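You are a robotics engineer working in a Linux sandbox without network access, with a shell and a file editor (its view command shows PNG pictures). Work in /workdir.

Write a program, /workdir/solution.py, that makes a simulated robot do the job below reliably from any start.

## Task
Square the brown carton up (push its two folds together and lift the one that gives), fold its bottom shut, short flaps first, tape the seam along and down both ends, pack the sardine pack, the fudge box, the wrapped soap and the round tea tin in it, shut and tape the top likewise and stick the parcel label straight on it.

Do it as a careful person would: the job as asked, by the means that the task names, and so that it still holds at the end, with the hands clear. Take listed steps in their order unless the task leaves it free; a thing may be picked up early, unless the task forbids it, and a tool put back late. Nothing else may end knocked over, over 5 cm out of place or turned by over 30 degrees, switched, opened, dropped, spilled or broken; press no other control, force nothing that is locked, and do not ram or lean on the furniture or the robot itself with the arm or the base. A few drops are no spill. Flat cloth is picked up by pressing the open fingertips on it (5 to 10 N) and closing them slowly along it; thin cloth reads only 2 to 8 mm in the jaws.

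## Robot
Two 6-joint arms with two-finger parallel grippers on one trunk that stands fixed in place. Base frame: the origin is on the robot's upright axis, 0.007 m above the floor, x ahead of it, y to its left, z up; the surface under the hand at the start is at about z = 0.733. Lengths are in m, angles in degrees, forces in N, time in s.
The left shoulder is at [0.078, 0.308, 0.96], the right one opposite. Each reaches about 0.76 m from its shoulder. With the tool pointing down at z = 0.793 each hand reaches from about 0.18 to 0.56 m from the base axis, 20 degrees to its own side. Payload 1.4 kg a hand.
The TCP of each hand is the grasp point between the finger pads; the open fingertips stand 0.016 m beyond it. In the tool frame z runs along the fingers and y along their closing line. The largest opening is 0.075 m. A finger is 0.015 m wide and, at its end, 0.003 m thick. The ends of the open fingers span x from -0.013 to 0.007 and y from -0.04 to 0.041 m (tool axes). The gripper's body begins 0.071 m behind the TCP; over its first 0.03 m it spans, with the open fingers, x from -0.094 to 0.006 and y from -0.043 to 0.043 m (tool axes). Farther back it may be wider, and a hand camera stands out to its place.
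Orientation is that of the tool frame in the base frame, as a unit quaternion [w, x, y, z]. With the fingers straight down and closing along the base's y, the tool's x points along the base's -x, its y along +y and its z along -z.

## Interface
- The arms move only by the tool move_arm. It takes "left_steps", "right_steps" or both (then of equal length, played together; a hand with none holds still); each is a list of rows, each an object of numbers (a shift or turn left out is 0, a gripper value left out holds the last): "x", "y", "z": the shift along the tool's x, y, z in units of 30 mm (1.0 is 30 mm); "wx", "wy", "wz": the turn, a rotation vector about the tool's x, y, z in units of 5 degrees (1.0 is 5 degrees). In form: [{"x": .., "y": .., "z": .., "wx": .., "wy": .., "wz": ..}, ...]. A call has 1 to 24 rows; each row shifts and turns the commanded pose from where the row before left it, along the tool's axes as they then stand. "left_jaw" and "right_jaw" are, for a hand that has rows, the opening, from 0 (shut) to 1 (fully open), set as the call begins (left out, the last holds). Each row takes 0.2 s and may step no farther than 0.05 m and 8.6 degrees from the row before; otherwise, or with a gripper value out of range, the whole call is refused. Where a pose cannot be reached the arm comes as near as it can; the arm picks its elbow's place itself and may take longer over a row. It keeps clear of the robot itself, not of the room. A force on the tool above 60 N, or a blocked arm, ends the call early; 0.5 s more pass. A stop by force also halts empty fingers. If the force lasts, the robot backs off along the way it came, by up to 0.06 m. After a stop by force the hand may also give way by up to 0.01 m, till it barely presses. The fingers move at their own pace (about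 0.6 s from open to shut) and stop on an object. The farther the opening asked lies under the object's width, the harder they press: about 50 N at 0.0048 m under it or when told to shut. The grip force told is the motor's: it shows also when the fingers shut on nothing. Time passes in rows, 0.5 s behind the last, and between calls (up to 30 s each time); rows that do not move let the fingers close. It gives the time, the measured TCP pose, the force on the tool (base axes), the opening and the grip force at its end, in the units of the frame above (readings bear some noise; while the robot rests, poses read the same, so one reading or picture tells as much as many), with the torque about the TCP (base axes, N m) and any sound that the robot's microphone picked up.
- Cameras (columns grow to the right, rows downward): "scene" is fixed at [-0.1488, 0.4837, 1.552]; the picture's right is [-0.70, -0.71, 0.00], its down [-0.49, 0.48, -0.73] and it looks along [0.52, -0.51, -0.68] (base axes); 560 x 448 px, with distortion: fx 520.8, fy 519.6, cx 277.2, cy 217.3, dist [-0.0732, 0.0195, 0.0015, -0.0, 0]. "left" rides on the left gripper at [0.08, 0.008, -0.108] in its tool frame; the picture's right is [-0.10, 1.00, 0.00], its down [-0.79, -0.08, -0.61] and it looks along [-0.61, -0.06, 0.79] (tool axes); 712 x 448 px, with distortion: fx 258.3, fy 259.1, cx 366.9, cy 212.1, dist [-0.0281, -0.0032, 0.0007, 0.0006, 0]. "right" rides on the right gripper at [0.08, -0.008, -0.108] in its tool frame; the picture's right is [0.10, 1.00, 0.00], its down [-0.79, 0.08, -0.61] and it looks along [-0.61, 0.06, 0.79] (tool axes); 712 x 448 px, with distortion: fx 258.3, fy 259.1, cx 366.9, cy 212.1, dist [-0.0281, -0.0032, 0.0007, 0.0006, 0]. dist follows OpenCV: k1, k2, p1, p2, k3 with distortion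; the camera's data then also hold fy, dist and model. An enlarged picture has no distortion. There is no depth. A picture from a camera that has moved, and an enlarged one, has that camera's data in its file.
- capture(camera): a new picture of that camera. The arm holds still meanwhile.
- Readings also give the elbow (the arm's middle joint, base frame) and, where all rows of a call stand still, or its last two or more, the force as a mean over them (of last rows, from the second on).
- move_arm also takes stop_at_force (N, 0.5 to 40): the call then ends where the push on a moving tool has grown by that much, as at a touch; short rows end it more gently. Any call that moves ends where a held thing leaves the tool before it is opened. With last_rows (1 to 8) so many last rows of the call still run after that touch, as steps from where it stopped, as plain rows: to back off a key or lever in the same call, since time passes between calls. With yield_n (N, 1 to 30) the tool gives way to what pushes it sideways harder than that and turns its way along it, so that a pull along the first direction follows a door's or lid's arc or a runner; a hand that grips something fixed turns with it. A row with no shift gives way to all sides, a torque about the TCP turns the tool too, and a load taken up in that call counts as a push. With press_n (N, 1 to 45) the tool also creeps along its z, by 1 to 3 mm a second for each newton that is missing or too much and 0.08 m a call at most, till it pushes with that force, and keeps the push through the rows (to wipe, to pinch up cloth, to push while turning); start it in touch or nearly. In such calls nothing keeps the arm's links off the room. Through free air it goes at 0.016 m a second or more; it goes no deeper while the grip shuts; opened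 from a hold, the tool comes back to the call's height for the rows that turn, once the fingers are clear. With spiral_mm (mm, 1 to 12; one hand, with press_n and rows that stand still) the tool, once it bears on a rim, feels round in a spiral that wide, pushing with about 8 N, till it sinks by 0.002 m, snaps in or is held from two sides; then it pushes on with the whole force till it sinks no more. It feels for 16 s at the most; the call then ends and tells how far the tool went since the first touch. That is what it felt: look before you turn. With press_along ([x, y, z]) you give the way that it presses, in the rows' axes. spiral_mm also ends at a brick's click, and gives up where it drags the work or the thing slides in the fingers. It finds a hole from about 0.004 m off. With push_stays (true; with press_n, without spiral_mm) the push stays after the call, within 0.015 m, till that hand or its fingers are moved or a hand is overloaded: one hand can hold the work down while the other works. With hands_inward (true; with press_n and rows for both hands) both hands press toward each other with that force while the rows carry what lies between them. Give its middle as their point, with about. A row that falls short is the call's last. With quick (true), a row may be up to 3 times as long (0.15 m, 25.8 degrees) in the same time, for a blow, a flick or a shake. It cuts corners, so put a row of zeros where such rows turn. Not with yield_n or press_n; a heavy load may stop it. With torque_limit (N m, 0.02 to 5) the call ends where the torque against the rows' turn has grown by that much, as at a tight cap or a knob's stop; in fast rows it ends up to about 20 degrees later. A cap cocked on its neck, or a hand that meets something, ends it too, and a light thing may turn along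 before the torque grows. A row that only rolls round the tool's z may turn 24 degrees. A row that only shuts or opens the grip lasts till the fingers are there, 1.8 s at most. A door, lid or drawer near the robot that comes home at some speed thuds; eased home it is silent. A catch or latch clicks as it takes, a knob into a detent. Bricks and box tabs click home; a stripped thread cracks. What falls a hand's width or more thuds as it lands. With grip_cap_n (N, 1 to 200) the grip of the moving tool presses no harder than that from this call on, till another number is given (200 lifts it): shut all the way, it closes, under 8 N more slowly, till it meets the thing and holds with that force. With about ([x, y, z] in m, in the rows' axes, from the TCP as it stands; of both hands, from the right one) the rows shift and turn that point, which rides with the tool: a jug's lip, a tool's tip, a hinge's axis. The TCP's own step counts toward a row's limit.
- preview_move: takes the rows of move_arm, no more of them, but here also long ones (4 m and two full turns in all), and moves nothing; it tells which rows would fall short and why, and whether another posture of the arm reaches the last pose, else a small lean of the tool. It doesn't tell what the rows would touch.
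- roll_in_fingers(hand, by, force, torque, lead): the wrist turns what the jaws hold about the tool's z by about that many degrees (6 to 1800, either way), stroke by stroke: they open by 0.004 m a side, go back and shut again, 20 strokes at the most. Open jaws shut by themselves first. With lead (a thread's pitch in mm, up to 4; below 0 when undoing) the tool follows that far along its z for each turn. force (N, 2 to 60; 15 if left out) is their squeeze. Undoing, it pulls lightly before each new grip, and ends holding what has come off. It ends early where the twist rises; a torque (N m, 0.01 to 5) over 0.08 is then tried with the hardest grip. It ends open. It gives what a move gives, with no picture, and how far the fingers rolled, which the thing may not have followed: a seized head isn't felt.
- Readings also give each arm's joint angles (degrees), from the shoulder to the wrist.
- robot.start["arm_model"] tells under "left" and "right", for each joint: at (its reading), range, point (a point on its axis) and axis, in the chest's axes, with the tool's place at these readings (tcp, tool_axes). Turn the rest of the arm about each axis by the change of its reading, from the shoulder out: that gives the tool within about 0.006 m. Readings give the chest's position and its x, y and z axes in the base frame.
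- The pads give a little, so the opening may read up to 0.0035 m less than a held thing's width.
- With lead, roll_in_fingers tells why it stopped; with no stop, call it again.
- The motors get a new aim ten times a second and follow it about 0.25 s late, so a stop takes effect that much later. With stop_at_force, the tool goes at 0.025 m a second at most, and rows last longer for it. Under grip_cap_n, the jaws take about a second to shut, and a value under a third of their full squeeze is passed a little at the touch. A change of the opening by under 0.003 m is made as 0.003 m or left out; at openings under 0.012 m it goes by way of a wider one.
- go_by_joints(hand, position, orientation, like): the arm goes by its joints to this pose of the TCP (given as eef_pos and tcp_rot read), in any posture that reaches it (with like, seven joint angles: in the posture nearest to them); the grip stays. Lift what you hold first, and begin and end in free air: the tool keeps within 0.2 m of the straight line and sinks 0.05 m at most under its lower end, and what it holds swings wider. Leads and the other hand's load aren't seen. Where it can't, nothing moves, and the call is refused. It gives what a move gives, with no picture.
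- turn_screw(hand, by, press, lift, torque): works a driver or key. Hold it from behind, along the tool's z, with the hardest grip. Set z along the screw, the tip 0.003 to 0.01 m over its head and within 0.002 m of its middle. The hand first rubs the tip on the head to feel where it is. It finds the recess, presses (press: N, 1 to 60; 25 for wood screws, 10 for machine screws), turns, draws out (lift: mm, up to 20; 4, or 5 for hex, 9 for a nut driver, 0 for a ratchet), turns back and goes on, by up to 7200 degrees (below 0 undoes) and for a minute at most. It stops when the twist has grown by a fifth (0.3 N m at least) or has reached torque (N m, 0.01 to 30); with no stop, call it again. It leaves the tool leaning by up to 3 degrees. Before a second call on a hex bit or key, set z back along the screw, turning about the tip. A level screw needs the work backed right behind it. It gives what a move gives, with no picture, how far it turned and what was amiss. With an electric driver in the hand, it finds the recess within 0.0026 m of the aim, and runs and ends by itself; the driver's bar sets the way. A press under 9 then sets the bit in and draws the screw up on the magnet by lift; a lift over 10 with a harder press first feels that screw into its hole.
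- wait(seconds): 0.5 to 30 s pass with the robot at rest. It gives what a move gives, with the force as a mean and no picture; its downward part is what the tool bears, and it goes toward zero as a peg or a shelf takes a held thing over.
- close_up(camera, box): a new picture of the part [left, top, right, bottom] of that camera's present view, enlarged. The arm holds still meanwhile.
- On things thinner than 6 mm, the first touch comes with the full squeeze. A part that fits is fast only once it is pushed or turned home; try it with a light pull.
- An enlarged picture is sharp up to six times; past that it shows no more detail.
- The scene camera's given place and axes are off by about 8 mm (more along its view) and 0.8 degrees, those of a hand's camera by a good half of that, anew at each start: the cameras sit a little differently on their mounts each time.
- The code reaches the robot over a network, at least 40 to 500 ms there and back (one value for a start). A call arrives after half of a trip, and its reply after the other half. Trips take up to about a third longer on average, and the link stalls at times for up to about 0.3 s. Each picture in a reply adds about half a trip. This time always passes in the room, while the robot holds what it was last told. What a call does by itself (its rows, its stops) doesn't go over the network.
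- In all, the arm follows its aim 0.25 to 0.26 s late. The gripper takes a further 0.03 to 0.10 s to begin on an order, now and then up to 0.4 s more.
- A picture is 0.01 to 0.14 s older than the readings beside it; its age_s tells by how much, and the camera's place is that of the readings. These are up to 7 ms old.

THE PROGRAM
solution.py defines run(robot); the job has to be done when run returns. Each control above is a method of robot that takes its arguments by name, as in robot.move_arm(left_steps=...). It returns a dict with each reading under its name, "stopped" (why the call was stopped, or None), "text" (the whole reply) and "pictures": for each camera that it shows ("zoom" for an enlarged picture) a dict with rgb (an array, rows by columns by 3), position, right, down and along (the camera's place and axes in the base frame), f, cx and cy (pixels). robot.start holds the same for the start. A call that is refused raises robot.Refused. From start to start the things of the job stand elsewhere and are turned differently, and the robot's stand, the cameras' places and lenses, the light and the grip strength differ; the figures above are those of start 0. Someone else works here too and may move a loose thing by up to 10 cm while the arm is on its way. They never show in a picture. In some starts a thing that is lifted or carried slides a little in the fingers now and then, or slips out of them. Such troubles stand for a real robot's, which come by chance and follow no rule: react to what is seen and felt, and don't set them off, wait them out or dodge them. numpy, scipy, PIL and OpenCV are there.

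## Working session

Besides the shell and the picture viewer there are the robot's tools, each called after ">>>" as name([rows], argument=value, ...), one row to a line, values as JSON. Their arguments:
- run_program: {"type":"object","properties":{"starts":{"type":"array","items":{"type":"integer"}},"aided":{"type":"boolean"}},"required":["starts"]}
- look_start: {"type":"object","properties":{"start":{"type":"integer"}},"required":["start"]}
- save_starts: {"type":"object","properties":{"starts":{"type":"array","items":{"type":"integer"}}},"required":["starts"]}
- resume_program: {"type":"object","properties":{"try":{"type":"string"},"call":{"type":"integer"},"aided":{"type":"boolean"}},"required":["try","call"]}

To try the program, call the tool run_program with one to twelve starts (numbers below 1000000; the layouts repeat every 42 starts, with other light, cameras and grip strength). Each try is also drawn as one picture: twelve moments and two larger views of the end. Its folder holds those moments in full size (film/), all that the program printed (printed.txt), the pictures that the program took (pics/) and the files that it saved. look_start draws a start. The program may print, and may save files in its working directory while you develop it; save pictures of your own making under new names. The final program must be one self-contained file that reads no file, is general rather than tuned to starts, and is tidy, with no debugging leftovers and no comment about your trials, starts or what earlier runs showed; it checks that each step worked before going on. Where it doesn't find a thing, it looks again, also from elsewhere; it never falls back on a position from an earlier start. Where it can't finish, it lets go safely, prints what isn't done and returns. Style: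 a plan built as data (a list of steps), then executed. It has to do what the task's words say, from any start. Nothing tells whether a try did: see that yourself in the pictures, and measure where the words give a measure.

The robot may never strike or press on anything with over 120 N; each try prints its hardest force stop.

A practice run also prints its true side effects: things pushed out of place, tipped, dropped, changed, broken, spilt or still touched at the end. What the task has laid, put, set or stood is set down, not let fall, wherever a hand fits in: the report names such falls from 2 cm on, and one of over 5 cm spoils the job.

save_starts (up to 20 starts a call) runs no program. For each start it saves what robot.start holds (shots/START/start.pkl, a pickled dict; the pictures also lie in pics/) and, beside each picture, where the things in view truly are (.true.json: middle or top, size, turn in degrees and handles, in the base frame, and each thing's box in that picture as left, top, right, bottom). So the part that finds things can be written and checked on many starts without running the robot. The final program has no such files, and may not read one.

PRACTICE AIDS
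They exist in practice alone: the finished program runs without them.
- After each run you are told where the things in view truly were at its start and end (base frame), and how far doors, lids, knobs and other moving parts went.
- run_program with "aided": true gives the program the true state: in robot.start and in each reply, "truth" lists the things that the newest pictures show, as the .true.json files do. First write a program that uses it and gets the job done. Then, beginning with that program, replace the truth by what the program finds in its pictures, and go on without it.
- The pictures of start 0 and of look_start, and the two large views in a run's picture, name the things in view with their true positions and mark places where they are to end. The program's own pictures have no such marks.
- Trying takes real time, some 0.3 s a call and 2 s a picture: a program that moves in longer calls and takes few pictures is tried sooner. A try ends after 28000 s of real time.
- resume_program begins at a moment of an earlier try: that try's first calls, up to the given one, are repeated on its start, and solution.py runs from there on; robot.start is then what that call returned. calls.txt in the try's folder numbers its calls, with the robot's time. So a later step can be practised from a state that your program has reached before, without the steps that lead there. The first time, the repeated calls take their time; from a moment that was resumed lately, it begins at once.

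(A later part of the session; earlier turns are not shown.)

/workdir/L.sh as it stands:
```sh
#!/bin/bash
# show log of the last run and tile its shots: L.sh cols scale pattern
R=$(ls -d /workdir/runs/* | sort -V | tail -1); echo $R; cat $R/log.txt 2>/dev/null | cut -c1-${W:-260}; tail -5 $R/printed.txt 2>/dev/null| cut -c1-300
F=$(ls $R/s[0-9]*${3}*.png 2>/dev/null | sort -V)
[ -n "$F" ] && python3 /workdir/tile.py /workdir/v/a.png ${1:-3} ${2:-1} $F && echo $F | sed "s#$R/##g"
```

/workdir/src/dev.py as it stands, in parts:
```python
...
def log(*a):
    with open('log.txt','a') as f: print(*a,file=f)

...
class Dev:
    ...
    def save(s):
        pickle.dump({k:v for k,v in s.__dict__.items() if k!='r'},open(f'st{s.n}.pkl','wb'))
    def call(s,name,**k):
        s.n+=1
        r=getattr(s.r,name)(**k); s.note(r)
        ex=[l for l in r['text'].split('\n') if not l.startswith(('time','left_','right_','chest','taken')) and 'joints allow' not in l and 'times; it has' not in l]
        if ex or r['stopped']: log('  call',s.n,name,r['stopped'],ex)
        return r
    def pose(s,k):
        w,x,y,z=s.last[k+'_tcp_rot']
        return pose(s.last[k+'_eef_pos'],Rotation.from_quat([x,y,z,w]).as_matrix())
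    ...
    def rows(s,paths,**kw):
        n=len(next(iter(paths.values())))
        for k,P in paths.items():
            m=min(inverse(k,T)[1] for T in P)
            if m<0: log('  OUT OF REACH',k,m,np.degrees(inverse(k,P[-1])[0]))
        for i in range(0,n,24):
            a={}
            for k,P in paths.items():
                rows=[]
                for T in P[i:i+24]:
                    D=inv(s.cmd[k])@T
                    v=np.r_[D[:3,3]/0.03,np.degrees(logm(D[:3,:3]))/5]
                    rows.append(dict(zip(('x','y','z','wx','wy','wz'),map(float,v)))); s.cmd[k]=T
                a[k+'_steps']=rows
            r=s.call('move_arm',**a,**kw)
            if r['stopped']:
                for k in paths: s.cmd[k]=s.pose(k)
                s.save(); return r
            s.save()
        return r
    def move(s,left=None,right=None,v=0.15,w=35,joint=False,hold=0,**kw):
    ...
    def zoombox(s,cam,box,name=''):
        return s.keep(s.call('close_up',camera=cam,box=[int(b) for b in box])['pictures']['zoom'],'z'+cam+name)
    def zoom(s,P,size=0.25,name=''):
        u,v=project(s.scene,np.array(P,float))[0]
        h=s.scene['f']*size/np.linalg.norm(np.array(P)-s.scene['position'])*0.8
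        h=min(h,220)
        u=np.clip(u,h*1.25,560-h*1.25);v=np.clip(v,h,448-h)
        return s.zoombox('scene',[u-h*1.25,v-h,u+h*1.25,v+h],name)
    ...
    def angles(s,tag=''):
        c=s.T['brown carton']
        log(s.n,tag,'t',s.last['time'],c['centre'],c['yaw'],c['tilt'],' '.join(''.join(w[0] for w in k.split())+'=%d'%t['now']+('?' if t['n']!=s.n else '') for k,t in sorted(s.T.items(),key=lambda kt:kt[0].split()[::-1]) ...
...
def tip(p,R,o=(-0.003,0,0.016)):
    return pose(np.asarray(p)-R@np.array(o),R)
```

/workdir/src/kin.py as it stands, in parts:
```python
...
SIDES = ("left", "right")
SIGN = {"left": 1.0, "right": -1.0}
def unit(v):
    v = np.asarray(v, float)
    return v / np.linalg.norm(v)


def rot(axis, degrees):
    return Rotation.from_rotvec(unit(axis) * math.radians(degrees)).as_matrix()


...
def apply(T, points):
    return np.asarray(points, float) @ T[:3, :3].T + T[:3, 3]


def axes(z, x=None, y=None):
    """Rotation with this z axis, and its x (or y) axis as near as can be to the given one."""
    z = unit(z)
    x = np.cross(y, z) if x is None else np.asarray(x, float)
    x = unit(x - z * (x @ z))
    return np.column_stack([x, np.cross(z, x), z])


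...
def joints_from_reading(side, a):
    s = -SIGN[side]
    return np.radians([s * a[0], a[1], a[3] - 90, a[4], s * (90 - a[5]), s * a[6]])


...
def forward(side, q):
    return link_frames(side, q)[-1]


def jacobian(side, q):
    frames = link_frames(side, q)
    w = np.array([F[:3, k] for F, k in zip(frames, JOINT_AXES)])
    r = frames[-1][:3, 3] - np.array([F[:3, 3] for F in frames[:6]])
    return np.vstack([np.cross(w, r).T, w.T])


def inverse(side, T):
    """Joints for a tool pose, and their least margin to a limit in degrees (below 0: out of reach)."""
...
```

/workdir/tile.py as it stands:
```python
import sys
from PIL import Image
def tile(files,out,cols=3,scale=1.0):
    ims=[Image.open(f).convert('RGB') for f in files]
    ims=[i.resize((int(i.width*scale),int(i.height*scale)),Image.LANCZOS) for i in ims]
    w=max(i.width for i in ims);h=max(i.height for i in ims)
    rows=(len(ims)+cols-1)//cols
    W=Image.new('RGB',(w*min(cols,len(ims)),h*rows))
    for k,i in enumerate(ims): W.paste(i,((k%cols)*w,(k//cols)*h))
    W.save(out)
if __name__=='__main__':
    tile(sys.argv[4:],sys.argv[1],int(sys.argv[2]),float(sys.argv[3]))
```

```bash
cd /workdir && ./L.sh 3 0.7
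```

```text
/workdir/runs/006_start9
2  left pos [0.4504 0.0222 0.7708] err mm [ 5.4  2.4 23. ] deg [ 0.4 -1.  -0.1] F [-1.1, 2.4, 6.5] M [0.03, 0.05, 0.02] w 0.0 41.6
2  right pos [ 0.4106 -0.2432  0.7653] err mm [ 2.6 -0.  17.5] deg [-0.6 -0.1 -0.6] F [-1.6, -0.6, 7.6] M [-0.11, 0.1, -0.13] w 0.0 41.9
2  t 4.5 [0.442, -0.023, 0.745] -98.0 1 bbf=0 fbf=0? lbf=0 rbf=0 ftf=0 ltf=0 rtf=0 bw=178 lw=2 rw=2
3  left pos [ 0.4313 -0.0474  0.77  ] err mm [10.6 19.7 22.2] deg [ 2.4 -2.1 -0.1] F [-10.8, 12.5, 7.6] M [0.1, -0.08, -0.12] w 0.0 41.4
3  right pos [ 0.4087 -0.3165  0.7662] err mm [11.1 15.2 18.4] deg [ 4.2 -2.1 -1.6] F [-1.4, 1.8, 9.5] M [0.14, 0.03, -0.15] w 0.0 41.3
3  t 6.5 [0.428, -0.087, 0.743] -95.0 1 bbf=0 fbf=0? lbf=0 rbf=0 ftf=0 ltf=0 rtf=0 bw=178 lw=2 rw=2
4  t 7.9 [0.433, -0.091, 0.742] -97.0 0 bbf=0 fbf=0 lbf=0 rbf=0 ftf=0? ltf=0 rtf=0 bw=178 lw=2 rw=2
6  left pos [0.4463 0.0526 0.7542] err mm [-1.9 -4.8 11.1] deg [-0.9  0.4 -0.4] F [0.8, -0.1, 3.6] M [0.13, 0.0, 0.0] w 0.0 41.9
6  right pos [ 0.3906 -0.4146  0.7522] err mm [-0.3 -5.   8.9] deg [-1.3  0.2  0.1] F [-2.1, -1.0, 3.1] M [-0.03, 0.14, 0.02] w 0.0 41.4
7  left pos [0.4446 0.0482 0.7548] err mm [-0.6 15.6 11.7] deg [-0.4  1.6  0.9] F [-7.8, 8.1, 6.8] M [-0.06, -0.13, -0.06] w 0.0 42.0
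7  right pos [ 0.3932 -0.4064  0.7517] err mm [ -0.7 -21.7   3.4] deg [-2.4 -0.7 -0.2] F [5.3, -14.1, 4.5] M [0.03, 0.12, 0.15] w 0.0 41.6
7  t 12.8 [0.433, -0.091, 0.742] -97.0 0 bbf=0? fbf=0 lbf=0 rbf=0 btf=0 ftf=0? ltf=0 rtf=0 bw=178 lw=2 rw=2
8  left pos [0.4445 0.0467 0.7549] err mm [ 0.6 24.  11.8] deg [1.1 1.9 1.6] F [-8.6, 11.0, 7.4] M [-0.04, -0.1, -0.02] w 0.0 41.1
8  right pos [ 0.3955 -0.3972  0.7516] err mm [  0.4 -22.4   3.3] deg [-2.5 -0.9 -0.3] F [4.3, -12.3, 3.9] M [-0.02, 0.09, 0.09] w 0.0 41.3
8  t 13.9 [0.433, -0.091, 0.742] -97.0 0 bbf=0 fbf=0? lbf=0 rbf=0 btf=0 ftf=0? ltf=0 rtf=0 bw=178 lw=2 rw=2
9  left pos [0.4476 0.0369 0.7553] err mm [ 4.9 24.1 12.2] deg [1.9 0.8 1.6] F [-7.5, 9.9, 6.8] M [0.06, -0.05, -0.03] w 0.0 41.3
9  right pos [ 0.3973 -0.39    0.7519] err mm [  1.  -25.1   3.6] deg [-2.9 -1.  -0.4] F [4.2, -13.3, 3.3] M [0.09, 0.03, 0.16] w 0.0 41.4
9  t 14.9 [0.433, -0.091, 0.742] -97.0 0 bbf=0 fbf=0? lbf=0 rbf=0 btf=0 ftf=0? ltf=0 rtf=0 bw=178 lw=2 rw=2
10  t 14.9 [0.433, -0.091, 0.742] -97.0 0 bbf=0 fbf=0? lbf=0 rbf=0 btf=0 ftf=0? ltf=0 rtf=0 bw=178 lw=2 rw=2
11  left pos [0.4481 0.0383 0.755 ] err mm [ 3.6 10.6 11.9] deg [1.9 0.5 1.4] F [-1.6, 4.9, 6.3] M [0.17, 0.04, 0.05] w 0.0 40.9
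11  right pos [ 0.397  -0.3845  0.7541] err mm [  0.5 -21.2 -21.8] deg [-5.3 -0.8  0.5] F [1.5, -6.9, -5.4] M [-0.11, -0.03, -0.11] w 0.0 41.9
11  t 16.5 [0.433, -0.085, 0.742] -97.0 0 bbf=0? fbf=0? lbf=0 rbf=0 btf=0 ftf=0 ltf=0 rtf=0 bw=178 lw=2 rw=2
12  left pos [0.4481 0.0384 0.755 ] err mm [ 3.6 10.7 11.9] deg [1.8 0.5 1.2] F [-2.7, 4.6, 7.0] M [0.17, 0.0, 0.0] w 0.0 41.2
12  right pos [ 0.3933 -0.3831  0.7716] err mm [ -4.  -25.8 -28.1] deg [-7.4 -0.1  1.4] F [-0.5, -5.6, -3.5] M [-0.3, 0.07, -0.07] w 0.0 41.8
12  t 17.7 [0.431, -0.084, 0.747] -98.0 3 bbf=0? fbf=0? lbf=0 rbf=0 btf=0 ftf=0 ltf=0 rtf=0 bw=178 lw=2 rw=2
14  left pos [0.4481 0.0385 0.7549] err mm [ 3.6 10.8 11.8] deg [1.7 0.2 0.9] F [-2.7, 4.6, 5.8] M [0.15, 0.01, -0.04] w 0.0 40.9
14  right pos [ 0.3964 -0.3773  0.81  ] err mm [ -3.8 -44.  -31.9] deg [-11.   -1.    1.6] F [-1.9, -11.5, -2.3] M [-0.35, 0.08, -0.05] w 0.0 41.2
14  t 19.7 [0.428, -0.083, 0.759] -97.0 8 bbf=0? fbf=0? lbf=0 rbf=0 btf=0 ftf=0 ltf=0 rtf=0 bw=178 lw=2 rw=2
15  left pos [0.4482 0.0385 0.755 ] err mm [ 3.7 10.8 11.9] deg [1.5 0.1 0.6] F [-2.0, 3.4, 4.2] M [0.04, 0.04, -0.03] w 0.0 41.9
15  right pos [ 0.4045 -0.3019  0.8569] err mm [ -0.3  -6.1 -15.9] deg [-1.9 -0.3  1.1] F [5.9, -4.7, -4.2] M [-0.14, -0.11, 0.09] w 0.0 42.4
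15  t 21.3 [0.429, -0.075, 0.789] -95.0 23 bbf=0 fbf=0? lbf=0 rbf=0 btf=0 ftf=0? ltf=0 rtf=0 bw=177 lw=2 rw=2
17  left pos [0.4485 0.0397 0.754 ] err mm [ 3.8 10.7 11.9] deg [ 3.3 -0.1  0.7] F [-1.0, 3.3, 4.4] M [0.2, -0.02, -0.02] w 0.0 40.7
17  right pos [ 0.4109 -0.2721  0.8913] err mm [  0.4 -22.5   2.8] deg [-0.9  0.8 -2.1] F [3.3, -20.5, 3.8] M [0.24, 0.08, 0.25] w 0.0 41.7
17  t 23.3 [0.439, -0.071, 0.799] -97.0 28 bbf=0 fbf=0? lbf=0 rbf=0 btf=0 ftf=0? ltf=0 rtf=0 bw=177 lw=2 rw=2
18  left pos [0.449  0.0418 0.7529] err mm [ 4.2 11.9 11.7] deg [ 4.1 -2.3 -1.1] F [-3.7, 3.0, 7.4] M [0.69, -0.7, -0.19] w 0.0 41.2
18  right pos [ 0.4246 -0.2537  0.9155] err mm [  9.5 -41.3  26.5] deg [ 1.5  1.4 -6.9] F [0.8, -25.7, 10.0] M [-0.18, 0.33, 0.53] w 0.0 41.4
18  t 24.7 [0.453, -0.068, 0.806] -98.0 32 bbf=0 fbf=0? lbf=0 rbf=0 btf=0 ftf=0? ltf=0 rtf=0 bw=178 lw=2 rw=2
  OUT OF REACH right -1.0996169225051438 [-24.1792  57.3305 -11.5126  89.0996  66.3542 -47.4268]
21  t 27.3 [0.455, -0.089, 0.792] -97.0 25 bbf=0 fbf=0? lbf=0 rbf=0 btf=0 ftf=0? ltf=0 rtf=0 bw=178 lw=2 rw=2
s010_zscene.png s013_zscene.png s016_zscene.png s019_zscene.png s021_zscene.png
```

View /workdir/v/a.png

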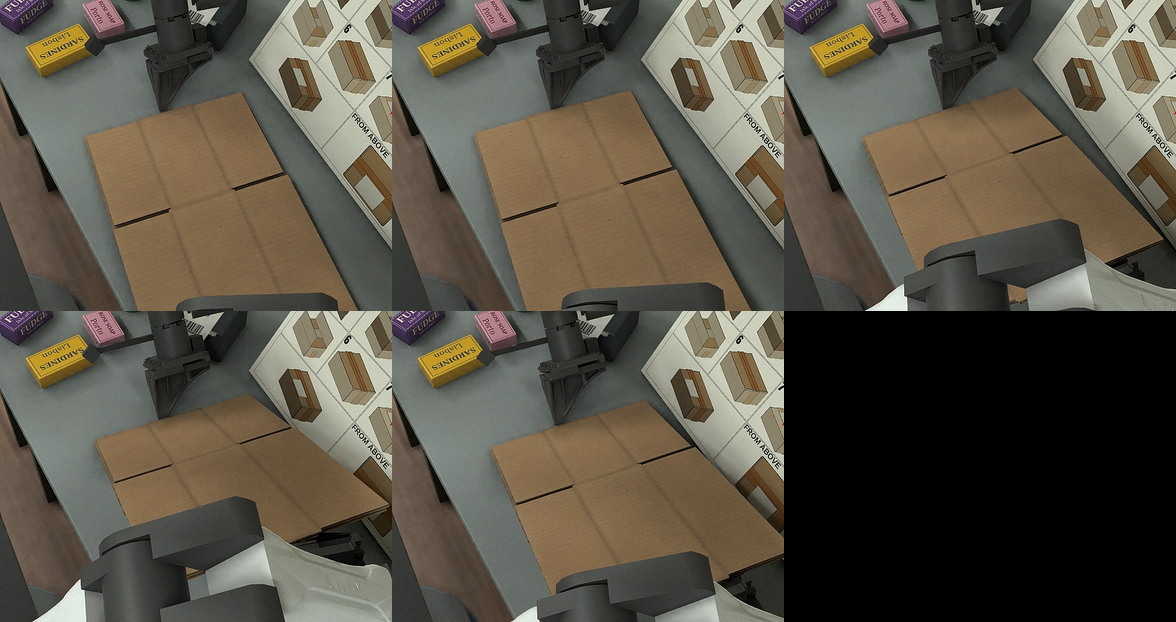

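```bash
cd /workdir && cat > /tmp/k.py <<'E'
import sys,glob; sys.path.insert(0,'/workdir/src')
from dev import *
for run in ('004','005','006'):
  for k in SIDES:
    A=[];B=[]
    for f in sorted(glob.glob(f'runs/{run}*/st*.pkl'),key=lambda f:int(f.split('/st')[-1][:-4])):
        s=pickle.load(open(f,'rb')); l=s['last']
        q=joints_from_reading(k,l[k+'_joint angles']); qc,m=inverse(k,s['cmd'][k])
        if m<0: continue
        tau=jacobian(k,q).T@np.r_[l[k+'_contact_force'],l[k+'_moment']]
        A.append(q-qc);B.append(tau)
        if run=='006' and k=='right': print(s['n'],np.degrees(q-qc).round(1),tau.round(2))
    A=np.array(A);B=np.array(B)
    print(run,k,[(round(np.polyfit(A[:,j],B[:,j],1)[0],1),round(np.corrcoef(A[:,j],B[:,j])[0,1],2)) for j in range(6)])
E
python3 /tmp/k.py 2>&1 | sed 's/np.float64//g'
```

```text
/tmp/k.py:14: RankWarning: Polyfit may be poorly conditioned
  print(run,k,[(round(np.polyfit(A[:,j],B[:,j],1)[0],1),round(np.corrcoef(A[:,j],B[:,j])[0,1],2)) for j in range(6)])
numpy/lib/_function_base_impl.py:3065: RuntimeWarning: invalid value encountered in divide
  c /= stddev[:, None]
numpy/lib/_function_base_impl.py:3066: RuntimeWarning: invalid value encountered in divide
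  c /= stddev[None, :]
/tmp/k.py:14: RankWarning: Polyfit may be poorly conditioned
  print(run,k,[(round(np.polyfit(A[:,j],B[:,j],1)[0],1),round(np.corrcoef(A[:,j],B[:,j])[0,1],2)) for j in range(6)])
/tmp/k.py:14: RankWarning: Polyfit may be poorly conditioned
  print(run,k,[(round(np.polyfit(A[:,j],B[:,j],1)[0],1),round(np.corrcoef(A[:,j],B[:,j])[0,1],2)) for j in range(6)])
/tmp/k.py:14: RankWarning: Polyfit may be poorly conditioned
  print(run,k,[(round(np.polyfit(A[:,j],B[:,j],1)[0],1),round(np.corrcoef(A[:,j],B[:,j])[0,1],2)) for j in range(6)])
/tmp/k.py:14: RankWarning: Polyfit may be poorly conditioned
  print(run,k,[(round(np.polyfit(A[:,j],B[:,j],1)[0],1),round(np.corrcoef(A[:,j],B[:,j])[0,1],2)) for j in range(6)])
/tmp/k.py:14: RankWarning: Polyfit may be poorly conditioned
  print(run,k,[(round(np.polyfit(A[:,j],B[:,j],1)[0],1),round(np.corrcoef(A[:,j],B[:,j])[0,1],2)) for j in range(6)])
004 left [((-11.3), (nan)), ((-15.4), (nan)), ((10.2), (nan)), ((-1.7), (nan)), ((7.1), (nan)), ((-6.4), (nan))]
004 right [((30.7), (0.39)), ((-11.5), (-0.19)), ((138.1), (0.88)), ((-38.8), (-0.38)), ((13.1), (0.62)), ((1.2), (0.13))]
005 left [((90.2), (0.97)), ((75.6), (0.82)), ((118.8), (0.91)), ((-4.1), (-0.17)), ((4.6), (0.31)), ((4.6), (0.51))]
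005 right [((111.7), (0.92)), ((22.4), (0.52)), ((113.9), (0.89)), ((5.2), (0.15)), ((13.1), (0.69)), ((7.7), (0.66))]
006 left [((33.2), (0.78)), ((12.5), (0.18)), ((83.7), (0.83)), ((-10.6), (-0.22)), ((3.1), (0.48)), ((8.8), (0.77))]
1 [ 0.2 -0.9  0.9  1.1 -1.2  1.2] [0.57 0.81 2.35 1.68 0.11 0.08]
2 [ 0.2 -2.3 -1.   3.1 -0.7  0.9] [-0.25 -2.11 -0.48  0.75  0.08  0.16]
3 [ 0.4 -2.2 -0.8  1.2  4.4  2.1] [ 0.45 -2.73 -0.77  0.83  0.76  0.33]
4 [ 0.4  1.5  0.8 -1.3  0.8  1. ] [ 0.45  1.23  0.62 -0.25  0.21  0.11]
5 [ 0.2 -1.5  1.4 -3.  -2.2  2.2] [ 1.18  1.03  2.62  1.8  -0.04  0.26]
6 [-0.3 -1.6  0.1  0.9 -1.2  0.2] [-0.55 -0.64  0.24  0.7  -0.19  0.13]
7 [-2.1 -0.3 -1.8  1.3 -2.2 -1.5] [-3.98 -3.81 -4.39 -1.68 -0.71 -0.33]
8 [-2.2 -0.5 -1.9  1.3 -2.4 -1.6] [-3.61 -3.25 -3.75 -1.44 -0.69 -0.27]
9 [-2.5 -0.5 -2.1  1.4 -2.5 -1.8] [-3.95 -3.1  -3.82 -1.58 -0.79 -0.41]
10 [-2.5 -0.5 -2.1  1.4 -2.5 -1.8] [-3.95 -3.1  -3.82 -1.58 -0.79 -0.41]
11 [-1.3  1.4 -0.4 -4.  -4.5 -0.2] [-2.31  0.67 -1.2  -1.54 -1.12 -0.33]
12 [-1.4  1.4 -0.  -4.8 -7.  -0.2] [-1.98  0.58 -0.52 -0.9  -1.21 -0.21]
13 [-1.4  1.4 -0.  -4.8 -7.  -0.2] [-1.98  0.58 -0.52 -0.9  -1.21 -0.21]
14 [ -3.    0.8  -0.9  -5.4 -10.4  -0.7] [-4.07  0.04 -1.07 -1.07 -1.91 -0.37]
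15 [-0.3  1.8 -0.6 -1.3 -2.1 -1. ] [-1.52  0.36 -1.73 -1.7  -0.42 -0.4 ]
16 [-0.3  1.8 -0.6 -1.3 -2.1 -1. ] [-1.52  0.36 -1.73 -1.7  -0.42 -0.4 ]
17 [-3.4  0.4 -1.8  3.3 -1.5 -1.6] [-7.03 -1.67 -2.84 -0.74 -0.4  -0.15]
18 [-6.7 -1.7 -2.7  6.3  1.1 -0.1] [-8.88 -3.25 -3.25  0.04  0.11  0.28]
19 [-6.7 -1.7 -2.7  6.3  1.1 -0.1] [-8.88 -3.25 -3.25  0.04  0.11  0.28]
006 right [((78.2), (0.97)), ((43.1), (0.59)), ((89.9), (0.93)), ((4.2), (0.22)), ((10.5), (0.95)), ((10.2), (0.8))]
```

```bash
cd /workdir
cat >> src/dev.py <<'E'
K=np.array([80,80,80,10,10,10.])
def push(k,T,F,o=(-0.003,0,0.016)):
    q,m=inverse(k,T); F=np.asarray(F,float)
    tau=jacobian(k,q).T@np.r_[F,np.cross(T[:3,:3]@np.array(o),F)]
    return forward(k,q+tau/K)
def felt(d,k,o=(-0.003,0,0.016)):
    q=d.q(k); J=jacobian(k,q); r=d.pose(k)[:3,:3]@np.array(o)
    Jp=J[:3]+np.cross(J[3:].T,r).T
    w=1/np.array([.35,2,1.4,.3,.3,.3])
    return np.linalg.lstsq(Jp.T*w[:,None],w*K*(q-inverse(k,d.cmd[k])[0]),rcond=None)[0]
def sh(d,k,tag=''):
    T=d.pose(k)
    log(d.n,tag,k[0],'tip',(apply(T,[-0.003,0,0.016])*1000).round(0),'dq',np.degrees(d.q(k)-inverse(k,d.cmd[k])[0]).round(1),'felt',felt(d,k).round(1),'F',d.last[k+'_contact_force'],'w',d.last[k+'_grip_width'])
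E
cat > solution.py <<'E'
import sys; sys.path.insert(0,'/workdir/src')
from dev import *
def run(robot):
    d=Dev(robot,'006_start9/st9.pkl'); C=d.C; ey=C[:3,1]
    def hand(k,y,z,tilt):
        return C@tip([0,y,z],rot(X,-SIGN[k]*tilt)@axes(-Z,-X))
    d.zoombox('left',[307,150,427,226]); d.zoombox('right',[307,150,427,226])
    L=hand('left',0.125,0.003,35); R=hand('right',-0.295,0.006,45)
    for f in (10,20,30,40):
        d.move(left=push('left',L,-f*ey-(6+f*0.5)*Z),right=push('right',R,f*ey-3*Z),v=0.05,hold=2); sh(d,'left',f); sh(d,'right',f); d.angles()
    d.zoombox('left',[307,150,427,226]); d.zoombox('right',[307,150,427,226])
    for z in (0.012,0.02,0.03):
        R=hand('right',-0.295,z,45)
        d.move(right=push('right',R,f*ey+1*Z),v=0.05,hold=2); sh(d,'left',f); sh(d,'right',f); d.angles()
    d.zoombox('right',[307,150,427,226])
    d.zoom(apply(C,[0,-0.0,0.05]),0.28); d.angles()
E
```

```text
(no output)
```

>>> resume_program(try="006_start9", call=9, aided=true)

```text
start 9: the program ran to its end; ended at 31 s after 13 calls; force stops 1, the hardest at 60 N; side effects: gift carton is still touched; gift carton right is still touched; gift carton left is still touched; picture: runs/007_start9/film.png
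truly, at the start (base frame, m): brown carton middle [0.442, -0.023, 0.742], turned -98.0 degrees; sardine pack middle [0.343, 0.222, 0.754], turned -174.0 degrees; brown carton inside top [0.398, -0.016, 0.829], turned -98.0 degrees; fudge box middle [0.32, 0.341, 0.76], turned 26.0 degrees; wrapped soap middle [0.438, 0.256, 0.755], turned -89.0 degrees; round tea tin middle [0.519, 0.308, 0.76], turned -158.0 degrees; parcel label middle [0.58, 0.167, 0.815], turned -56.0 degrees; brown carton front bottom flap middle [0.349, -0.01, 0.742], turned to 0.0 degrees (shut 90.0, open 0.0); brown carton left bottom flap middle [0.358, 0.025, 0.749], turned to 0.0 degrees (shut 90.0, open 0.0); brown carton back bottom flap middle [0.325, -0.178, 0.752], turned to 0.0 degrees (shut 90.0, open 0.0); brown carton right bottom flap middle [0.324, -0.213, 0.745], turned to -0.0 degrees (shut 90.0, open 0.0); brown carton left wall middle [0.447, 0.012, 0.749], turned to 2.0 degrees (shut 90.0, open 0.0); brown carton back wall middle [0.418, -0.191, 0.752], turned to 178.0 degrees (shut 90.0, open 0.0); brown carton right wall middle [0.413, -0.226, 0.745], turned to 2.0 degrees (shut 90.0, open 0.0); label feeder middle [0.601, 0.181, 0.778], turned -56.0 degrees; brown carton front top flap middle [0.535, -0.036, 0.742], turned to 0.0 degrees (shut 90.0, open 0.0)
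truly, at the end (base frame, m): brown carton middle [0.425, -0.094, 0.758], turned -99.0 degrees; sardine pack middle [0.343, 0.222, 0.754], turned -174.0 degrees; brown carton inside top [0.383, -0.076, 0.844], turned -99.0 degrees; fudge box middle [0.32, 0.341, 0.76], turned 26.0 degrees; wrapped soap middle [0.438, 0.256, 0.755], turned -89.0 degrees; round tea tin middle [0.519, 0.308, 0.76], turned -158.0 degrees; parcel label middle [0.58, 0.167, 0.815], turned -56.0 degrees; brown carton right wall middle [0.395, -0.278, 0.827], turned to 30.9 degrees (shut 90.0, open 0.0); brown carton back wall middle [0.404, -0.225, 0.868], turned to 149.1 degrees (shut 90.0, open 0.0); brown carton right top flap middle [0.483, -0.293, 0.826], turned to -0.1 degrees (shut 90.0, open 0.0); brown carton left wall middle [0.434, -0.041, 0.799], turned to 30.9 degrees (shut 90.0, open 0.0); brown carton right bottom flap middle [0.306, -0.264, 0.828], turned to -0.0 degrees (shut 90.0, open 0.0); brown carton back top flap middle [0.496, -0.241, 0.867], turned to 0.1 degrees (shut 90.0, open 0.0); brown carton left top flap middle [0.522, -0.056, 0.798], turned to 0.1 degrees (shut 90.0, open 0.0); brown carton left bottom flap middle [0.345, -0.027, 0.799], turned to 0.0 degrees (shut 90.0, open 0.0); brown carton back bottom flap middle [0.311, -0.21, 0.868], turned to 0.1 degrees (shut 90.0, open 0.0)
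truly, parts that move: brown carton front bottom flap turns from 90 (shut) to 0 (open) degrees: 0 at the start, 0 to 0 on the way, 0 at the end; brown carton left bottom flap turns from 90 (shut) to 0 (open) degrees: 0 at the start, 0 to 0 on the way, 0 at the end; brown carton back bottom flap turns from 90 (shut) to 0 (open) degrees: 0 at the start, 0 to 0.1 on the way, 0.1 at the end; brown carton right bottom flap turns from 90 (shut) to 0 (open) degrees: -0 at the start, -0 to -0 on the way, -0 at the end; brown carton left wall turns from 90 (shut) to 0 (open) degrees: 2 at the start, 2 to 30.9 on the way, 30.9 at the end; brown carton back wall turns from 90 (shut) to 0 (open) degrees: 178 at the start, 149.1 to 178 on the way, 149.1 at the end; brown carton right wall turns from 90 (shut) to 0 (open) degrees: 2 at the start, 2 to 30.9 on the way, 30.9 at the end; brown carton front top flap turns from 90 (shut) to 0 (open) degrees: 0 at the start, 0 to 0 on the way, 0 at the end
```

```bash
cd /workdir && ./L.sh 3 0.6
```

```text
/workdir/runs/007_start9
12 10 l tip [449.  28. 741.] dq [ 2.3 -2.6 -1.7  2.8  1.3 -0.3] felt [1.1 7.8 9. ] F [2.9, 6.6, 10.2] w 0.0
12 10 r tip [ 396. -373.  743.] dq [-1.  -1.7  0.4 -3.9 -5.7  0. ] felt [-0.7 -4.1 -2.9] F [-6.9, 1.0, 1.7] w 0.0
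12  t 17.4 [0.431, -0.084, 0.743] -98.0 0 bbf=0? fbf=0? lbf=0 rbf=0 btf=0 ftf=0 ltf=0 rtf=0 bw=178 lw=2 rw=2
13 20 l tip [448.  25. 741.] dq [ 5.  -3.8 -1.7  5.5  5.6  1.3] felt [ 2.3 16.6 13.1] F [3.7, 14.6, 14.4] w 0.0
13 20 r tip [ 395. -370.  745.] dq [ -3.2  -2.1  -1.   -7.7 -12.4  -1.7] felt [ -1.8 -13.4  -2.8] F [-6.9, -8.3, 1.8] w 0.0
13  t 19.2 [0.43, -0.084, 0.743] -98.0 1 bbf=0? fbf=0? lbf=0 rbf=0 btf=0 ftf=0 ltf=0 rtf=0 bw=178 lw=2 rw=2
14 30 l tip [447.  22. 741.] dq [ 7.7 -4.9 -1.9  8.2  9.9  2.5] felt [ 3.6 25.4 17.1] F [9.8, 23.9, 18.4] w 0.0
14 30 r tip [ 395. -367.  746.] dq [ -5.4  -2.5  -2.2 -11.8 -19.3  -3.3] felt [ -2.6 -22.3  -3.3] F [-6.6, -17.7, 2.6] w 0.0
14  t 21.1 [0.43, -0.084, 0.742] -98.0 0 bbf=0? fbf=0? lbf=0 rbf=0 btf=0 ftf=0 ltf=0 rtf=0 bw=176 lw=3 rw=3
15 40 l tip [447.  19. 742.] dq [10.4 -6.1 -1.9 10.9 14.3  3.7] felt [ 4.9 34.3 21. ] F [9.2, 31.9, 22.9] w 0.0
15 40 r tip [ 394. -364.  747.] dq [ -7.7  -3.   -3.  -15.8 -26.   -4.9] felt [ -3.7 -31.8  -3.5] F [-7.2, -26.7, 1.3] w 0.0
15  t 22.9 [0.43, -0.084, 0.742] -98.0 0 bbf=0? fbf=0? lbf=0 rbf=0 btf=0 ftf=0 ltf=0 rtf=0 bw=176 lw=3 rw=3
  call 18 move_arm stopped in row 5 (left hand): the force on the tool passed its limit at 60 N (the readings are from after the stop); the commanded pose is now the measured one ['stops so far: 1, the hardest at 60 N', 'stopped in row 5 (left hand): the force
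18 40 l tip [450.  17. 742.] dq [10.5 -6.  -1.9  9.8 13.7  4.1] felt [ 5.2 34.  20.8] F [-1.3, 1.5, 1.1] w 0.0
18 40 r tip [ 383. -332.  781.] dq [ 0.  -0.  -0.1  0.1  0.  -0.1] felt [-0.   0.   0.1] F [-2.6, 3.7, 0.9] w 0.0
18  t 25.6 [0.423, -0.094, 0.763] -100.0 10 bbf=0 fbf=0? lbf=0 rbf=0 btf=0 ftf=0? ltf=0 rtf=0 bw=170 lw=9 rw=9
  call 19 move_arm None ['stops so far: 1, the hardest at 60 N']
19 40 l tip [451.  18. 743.] dq [10.7 -6.1 -2.   9.9 13.7  4.1] felt [ 5.2 34.6 21.4] F [0.0, 0.6, 0.0] w 0.0
19 40 r tip [ 398. -288.  820.] dq [-3.4 -0.3 -1.2 -7.1 -8.1 -0.5] felt [ -0.4 -14.   -4.1] F [0.6, -7.0, 0.8] w 0.0
19  t 29.0 [0.425, -0.095, 0.758] -99.0 8 bbf=0 fbf=0? lbf=0 rbf=0 btf=0 ftf=0? ltf=0 rtf=0 bw=150 lw=30 rw=30
  call 20 move_arm None ['stops so far: 1, the hardest at 60 N']
20 40 l tip [451.  18. 743.] dq [10.7 -6.1 -2.  10.  13.7  4.1] felt [ 5.2 34.7 21.5] F [-0.4, 0.6, 0.4] w 0.0
20 40 r tip [ 397. -285.  823.] dq [-3.3  0.8 -0.7 -7.8 -7.6 -0.2] felt [  0.1 -13.5  -5. ] F [5.2, -12.0, -2.5] w 0.0
20  t 30.4 [0.425, -0.094, 0.758] -99.0 8 bbf=0 fbf=0? lbf=0 rbf=0 btf=0 ftf=0? ltf=0 rtf=0 bw=149 lw=30 rw=30
22  t 30.4 [0.425, -0.094, 0.758] -99.0 8 bbf=0 fbf=0? lbf=0 rbf=0 btf=0 ftf=0? ltf=0 rtf=0 bw=149 lw=30 rw=30
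s010_zleft.png s011_zright.png s016_zleft.png s017_zright.png s021_zright.png s022_zscene.png
```

View /workdir/v/a.png

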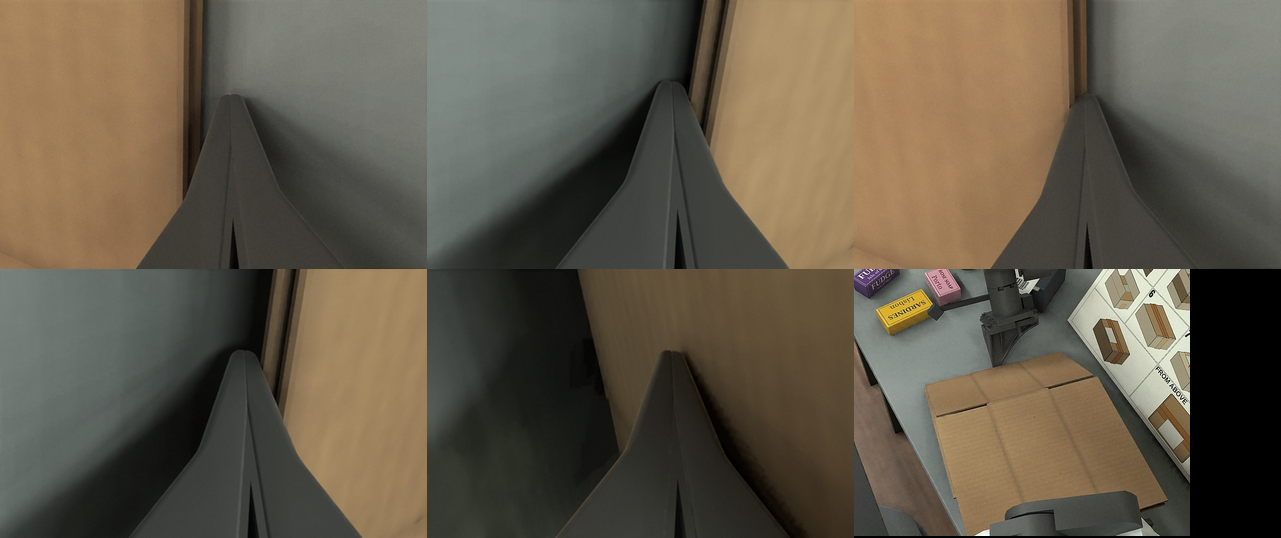

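```bash
cd /workdir && sed -i 's/for k in paths: s.cmd\[k\]=s.pose(k)/for k in SIDES: s.cmd[k]=s.pose(k)/' src/dev.py && cat > solution.py <<'E'
import sys; sys.path.insert(0,'/workdir/src')
from dev import *
def run(robot):
    d=Dev(robot,'006_start9/st9.pkl'); C=d.C; ey=C[:3,1]
    def hand(k,y,z,tilt):
        return C@tip([0,y,z],rot(X,-SIGN[k]*tilt)@axes(-Z,-X))
    L=hand('left',0.125,0.003,35); R=hand('right',-0.295,0.006,45)
    d.move(left=push('left',L,-18*ey-12*Z),right=push('right',R,26*ey-3*Z),v=0.07,hold=2); sh(d,'left'); sh(d,'right'); d.angles()
    def arc(a,f,fl,r=0.168):
        t=math.radians(a)
        R=hand('right',-0.12-r*math.cos(t),0.003+r*math.sin(t),45+min(a,90)*0.15)
        u=C[:3,:3]@unit([0,0.24+r*math.cos(t),-r*math.sin(t)])
        d.move(left=push('left',hand('left',0.125,0.003,35+max(0,a-80)*0.6),-fl*ey-(3+0.5*fl)*Z),right=push('right',R,f*u+3*Z),v=0.06); sh(d,'right',a); d.angles()
    for a,f,fl in ((3,26,18),(6,24,16),(12,18,10),(25,10,5),(40,6,3),(60,5,2),(75,5,2),(90,5,2)):
        arc(a,f,fl)
    d.zoom(apply(C,[0,-0.0,0.05]),0.28)
    for a in (85,75,65,55): arc(a,0,2)
    d.zoom(apply(C,[0,-0.0,0.05]),0.28)
    for a in (75,90,105,120): arc(a,5,2)
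    d.zoom(apply(C,[0,-0.0,0.05]),0.28)
    for a in (110,95,80,65): arc(a,0,2)
    d.zoom(apply(C,[0,-0.0,0.05]),0.28)
    d.call('wait',seconds=10); d.angles(); d.save()
E
```

```text
(no output)
```

>>> resume_program(try="006_start9", call=9, aided=true)

```text
start 9: the program ran to its end; ended at 57 s after 26 calls; force stops 0; side effects: gift carton right is still touched; picture: runs/008_start9/film.png
truly, at the start (base frame, m): brown carton middle [0.442, -0.023, 0.742], turned -98.0 degrees; sardine pack middle [0.343, 0.222, 0.754], turned -174.0 degrees; brown carton inside top [0.398, -0.016, 0.829], turned -98.0 degrees; fudge box middle [0.32, 0.341, 0.76], turned 26.0 degrees; wrapped soap middle [0.438, 0.256, 0.755], turned -89.0 degrees; round tea tin middle [0.519, 0.308, 0.76], turned -158.0 degrees; parcel label middle [0.58, 0.167, 0.815], turned -56.0 degrees; brown carton front bottom flap middle [0.349, -0.01, 0.742], turned to 0.0 degrees (shut 90.0, open 0.0); brown carton left bottom flap middle [0.358, 0.025, 0.749], turned to 0.0 degrees (shut 90.0, open 0.0); brown carton back bottom flap middle [0.325, -0.178, 0.752], turned to 0.0 degrees (shut 90.0, open 0.0); brown carton right bottom flap middle [0.324, -0.213, 0.745], turned to -0.0 degrees (shut 90.0, open 0.0); brown carton left wall middle [0.447, 0.012, 0.749], turned to 2.0 degrees (shut 90.0, open 0.0); brown carton back wall middle [0.418, -0.191, 0.752], turned to 178.0 degrees (shut 90.0, open 0.0); brown carton right wall middle [0.413, -0.226, 0.745], turned to 2.0 degrees (shut 90.0, open 0.0); label feeder middle [0.601, 0.181, 0.778], turned -56.0 degrees; brown carton front top flap middle [0.535, -0.036, 0.742], turned to 0.0 degrees (shut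 90.0, open 0.0)
truly, at the end (base frame, m): brown carton middle [0.431, -0.081, 0.809], turned -95.0 degrees; sardine pack middle [0.343, 0.222, 0.754], turned -174.0 degrees; brown carton inside top [0.391, -0.029, 0.881], turned -95.0 degrees; fudge box middle [0.32, 0.341, 0.76], turned 26.0 degrees; wrapped soap middle [0.438, 0.256, 0.755], turned -89.0 degrees; round tea tin middle [0.519, 0.308, 0.76], turned -158.0 degrees; parcel label middle [0.58, 0.167, 0.815], turned -56.0 degrees; brown carton right wall middle [0.417, -0.249, 0.925], turned to 2.0 degrees (shut 90.0, open 0.0); brown carton back wall middle [0.42, -0.216, 0.911], turned to 178.0 degrees (shut 90.0, open 0.0); brown carton right bottom flap middle [0.327, -0.241, 0.925], turned to -0.0 degrees (shut 90.0, open 0.0); brown carton left wall middle [0.434, -0.048, 0.795], turned to 2.0 degrees (shut 90.0, open 0.0); brown carton right top flap middle [0.506, -0.256, 0.925], turned to 0.3 degrees (shut 90.0, open 0.0); brown carton back bottom flap middle [0.326, -0.208, 0.911], turned to 0.0 degrees (shut 90.0, open 0.0); brown carton back top flap middle [0.513, -0.224, 0.911], turned to 0.0 degrees (shut 90.0, open 0.0); brown carton left top flap middle [0.524, -0.055, 0.795], turned to 0.0 degrees (shut 90.0, open 0.0); brown carton left bottom flap middle [0.344, -0.04, 0.795], turned to 0.0 degrees (shut 90.0, open 0.0)
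truly, parts that move: brown carton front bottom flap turns from 90 (shut) to 0 (open) degrees: 0 at the start, 0 to 0 on the way, 0 at the end; brown carton left bottom flap turns from 90 (shut) to 0 (open) degrees: 0 at the start, 0 to 0 on the way, 0 at the end; brown carton back bottom flap turns from 90 (shut) to 0 (open) degrees: 0 at the start, 0 to 0 on the way, 0 at the end; brown carton right bottom flap turns from 90 (shut) to 0 (open) degrees: -0 at the start, -0 to -0 on the way, -0 at the end; brown carton left wall turns from 90 (shut) to 0 (open) degrees: 2 at the start, 2 to 2 on the way, 2 at the end; brown carton back wall turns from 90 (shut) to 0 (open) degrees: 178 at the start, 178 to 178 on the way, 178 at the end; brown carton right wall turns from 90 (shut) to 0 (open) degrees: 2 at the start, 2 to 2 on the way, 2 at the end; brown carton front top flap turns from 90 (shut) to 0 (open) degrees: 0 at the start, 0 to 0 on the way, 0 at the end
```

```bash
cd /workdir && ./L.sh 4 0.6 | sed 's/bbf.*bw=/bw=/'
```

```text
/workdir/runs/008_start9
10  l tip [450.  26. 742.] dq [ 4.4 -2.6 -1.6  5.3  7.1  1.9] felt [ 1.9 14.7  9. ] F [6.0, 13.6, 12.0] w 0.0
10  r tip [ 395. -368.  744.] dq [ -4.2  -2.4  -1.6 -10.6 -17.   -2.1] felt [ -2.1 -17.5  -4.5] F [-6.5, -13.5, 1.3] w 0.0
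10  t 17.1 [0.429, -0.083, 0.743] -98.0 0 bw=178 lw=2 rw=2
11 3 r tip [ 387. -362.  753.] dq [ -5.1   0.1  -2.3 -10.2 -19.9  -3.8] felt [ -4.5 -21.1  -5. ] F [0.0, -22.6, -3.5] w 0.0
11  t 18.4 [0.427, -0.079, 0.745] -99.0 2 bw=178 lw=2 rw=2
12 6 r tip [ 384. -359.  760.] dq [ -4.6   0.6  -2.   -8.5 -18.3  -3.2] felt [ -4.9 -18.9  -4.7] F [-0.6, -21.2, -3.2] w 0.0
12  t 19.3 [0.427, -0.077, 0.748] -100.0 3 bw=178 lw=2 rw=2
13 12 r tip [ 383. -358.  777.] dq [ -3.4   1.   -1.2  -5.2 -13.5  -2.1] felt [ -4.5 -13.8  -3.3] F [-0.9, -15.3, -3.2] w 0.0
13  t 20.5 [0.427, -0.075, 0.753] -100.0 5 bw=178 lw=2 rw=2
14 25 r tip [ 396. -347.  816.] dq [-1.8  1.3 -0.6 -2.7 -4.7 -1.1] felt [-1.1 -7.  -0.7] F [4.0, -9.5, -0.1] w 0.0
14  t 21.7 [0.43, -0.074, 0.767] -98.0 12 bw=178 lw=2 rw=2
15 40 r tip [ 403. -329.  852.] dq [-0.9  1.5 -0.7 -1.7 -2.2 -1.2] felt [-0.1 -3.6 -0.7] F [6.7, -7.5, -3.0] w 0.0
15  t 23.1 [0.432, -0.071, 0.779] -98.0 18 bw=178 lw=2 rw=2
16 60 r tip [ 407. -292.  891.] dq [-1.3  1.5 -1.4  0.6 -2.4 -1.6] felt [-1.2 -5.2  1.3] F [6.3, -9.2, -0.3] w 0.0
16  t 24.7 [0.433, -0.065, 0.795] -97.0 26 bw=178 lw=2 rw=2
17 75 r tip [ 413. -272.  921.] dq [-4.2 -0.7 -2.2  3.1 -2.8 -2. ] felt [ -3.7 -16.9   9.6] F [2.6, -18.4, 7.7] w 0.0
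17  t 26.2 [0.435, -0.06, 0.804] -97.0 31 bw=178 lw=2 rw=2
18 90 r tip [ 422. -219.  935.] dq [-3.5 -0.6 -2.   3.9  1.3 -0.9] felt [ -3.4 -14.1   9.4] F [4.6, -15.7, 7.9] w 0.0
18  t 27.7 [0.438, -0.053, 0.815] -96.0 38 bw=178 lw=2 rw=2
20 85 r tip [ 419. -221.  935.] dq [-0.8 -0.8  0.   0.5  2.1  0.9] felt [ 0.  -3.   3.7] F [-3.2, -0.3, 1.8] w 0.0
20  t 29.1 [0.437, -0.053, 0.815] -97.0 38 bw=178 lw=2 rw=2
21 75 r tip [ 414. -244.  922.] dq [ 0.4 -1.   1.  -1.4  0.8  0.8] felt [ 1.1  1.6 -0.6] F [-7.6, 5.2, -1.9] w 0.0
21  t 30.3 [0.436, -0.057, 0.81] -97.0 35 bw=178 lw=2 rw=2
22 65 r tip [ 411. -272.  911.] dq [ 0.2 -1.2  1.4 -1.6  1.   1. ] felt [ 1.2  1.  -0.4] F [-8.3, 6.4, -0.8] w 0.0
22  t 31.6 [0.436, -0.061, 0.804] -97.0 31 bw=178 lw=2 rw=2
23 55 r tip [ 408. -297.  896.] dq [ 0.4 -0.8  0.8 -0.9  0.9  0.7] felt [ 0.9  1.5 -0.5] F [-7.8, 6.0, -0.5] w 0.0
23  t 32.8 [0.435, -0.066, 0.796] -97.0 27 bw=178 lw=2 rw=2
25 75 r tip [ 410. -247.  905.] dq [-0.6  1.4 -0.5  0.8 -1.7 -1.4] felt [-1.3 -2.6 -0.1] F [5.8, -5.9, -0.8] w 0.0
25  t 35.0 [0.435, -0.059, 0.807] -98.0 33 bw=178 lw=2 rw=2
26 90 r tip [ 421. -220.  934.] dq [-3.6 -0.6 -1.9  3.9  1.1 -1. ] felt [ -3.5 -14.5   9.5] F [3.8, -15.0, 6.9] w 0.0
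26  t 36.7 [0.437, -0.053, 0.815] -97.0 38 bw=178 lw=2 rw=2
27 105 r tip [ 431. -189.  962.] dq [-6.2 -3.5 -2.9  6.7  6.2  0.9] felt [ -8.2 -25.7  17.2] F [0.8, -23.7, 15.7] w 0.0
27  t 38.1 [0.439, -0.045, 0.825] -96.0 44 bw=178 lw=2 rw=2
  call 28 move_arm None ['the right forearm leant on something, up to 7 N']
28 120 r tip [ 438. -131.  909.] dq [-2.2 -1.2 -1.9  1.9  1.3 -1.6] felt [-1.4 -8.7  5.7] F [5.0, -6.5, 4.7] w 0.0
28  t 39.5 [0.431, -0.056, 0.839] -99.0 47 bw=178 lw=2 rw=2
  call 30 move_arm None ['the right forearm leant on something, up to 7 N']
30 110 r tip [ 425. -148.  908.] dq [ 0.3  0.2  1.  -1.4 -0.9  1.2] felt [ 0.9  1.7 -1.8] F [-3.8, 2.1, -2.8] w 0.0
30  t 41.3 [0.431, -0.061, 0.839] -99.0 46 bw=178 lw=2 rw=2
31 95 r tip [ 420. -191.  922.] dq [ 0.3 -0.9  0.9 -1.2 -1.3  0.9] felt [ 0.5  1.2 -1.9] F [-7.5, 3.5, -1.1] w 0.0
31  t 42.8 [0.431, -0.068, 0.825] -96.0 44 bw=178 lw=2 rw=2
32 80 r tip [ 415. -230.  925.] dq [ 0.4 -1.2  1.4 -1.6  0.7  1.5] felt [ 1.1  1.7 -0.6] F [-7.0, 5.0, -0.8] w 0.0
32  t 44.2 [0.432, -0.073, 0.819] -95.0 40 bw=178 lw=2 rw=2
33 65 r tip [ 411. -271.  912.] dq [ 0.4 -1.6  1.8 -2.   1.   1.5] felt [ 1.4  1.8 -1. ] F [-6.6, 5.5, -0.4] w 0.0
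33  t 45.7 [0.431, -0.08, 0.809] -95.0 34 bw=178 lw=2 rw=2
35  t 56.6 [0.431, -0.081, 0.809] -95.0 34 bw=178 lw=2 rw=2
s019_zscene.png s024_zscene.png s029_zscene.png s034_zscene.png
```

View /workdir/v/a.png

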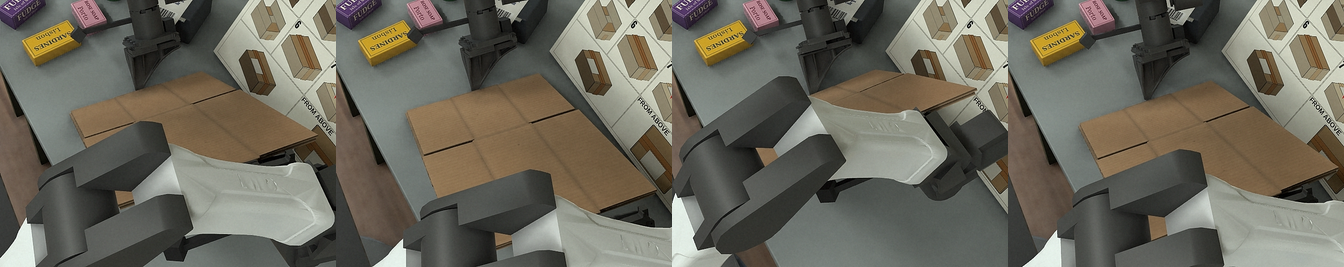

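```bash
cd /workdir && cat > solution.py <<'E'
import sys; sys.path.insert(0,'/workdir/src')
from dev import *
def run(robot):
    d=Dev(robot,'006_start9/st9.pkl'); C=d.C; ey=C[:3,1]
    def hand(k,y,z,tilt):
        return C@tip([0,y,z],rot(X,-SIGN[k]*tilt)@axes(-Z,-X))
    L=hand('left',0.122,0.003,30); R=hand('right',-0.292,0.004,25)
    d.move(left=push('left',L,-6*ey-5*Z),right=push('right',R,4*ey-3*Z),v=0.07); sh(d,'left'); sh(d,'right')
    for f in (20,28,34,40,46):
        d.move(left=push('left',L,-0.6*f*ey-0.45*f*Z),right=push('right',hand('right',-0.290,0.008,25),f*ey+2*Z),v=0.07,hold=1); sh(d,'left',f); sh(d,'right'); d.angles()
        if d.T['left wall']['now']>6: break
    def arc(a,f,fl,r=0.168):
        t=math.radians(a)
        R=hand('right',-0.122-r*math.cos(t),-0.005+r*math.sin(t),25+min(a,90)*0.15)
        u=C[:3,:3]@unit([0,0.24+r*math.cos(t),-r*math.sin(t)])
        d.move(left=push('left',hand('left',0.122,0.003,30+max(0,a-80)*0.6),-fl*ey-(3+0.5*fl)*Z),right=push('right',R,f*u+2*Z),v=0.06); sh(d,'right',a); d.angles()
    for a,f,fl in ((12,24,14),(25,16,8),(40,11,5),(60,9,4),(75,8,3),(90,8,3)):
        if a>d.T['left wall']['now']: arc(a,f,fl)
    d.zoom(apply(C,[0,-0.0,0.05]),0.28)
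    if d.T['left wall']['now']<60: return
    for a in (85,75,65,55): arc(a,0,2)
    d.zoom(apply(C,[0,-0.0,0.05]),0.28)
    for a in (75,90,105,120): arc(a,8,2)
    d.zoom(apply(C,[0,-0.0,0.05]),0.28)
    for a in (110,95,80,65): arc(a,0,2)
    d.zoom(apply(C,[0,-0.0,0.05]),0.28)
    d.call('wait',seconds=10); d.angles(); d.save()
E
```

```text
(no output)
```

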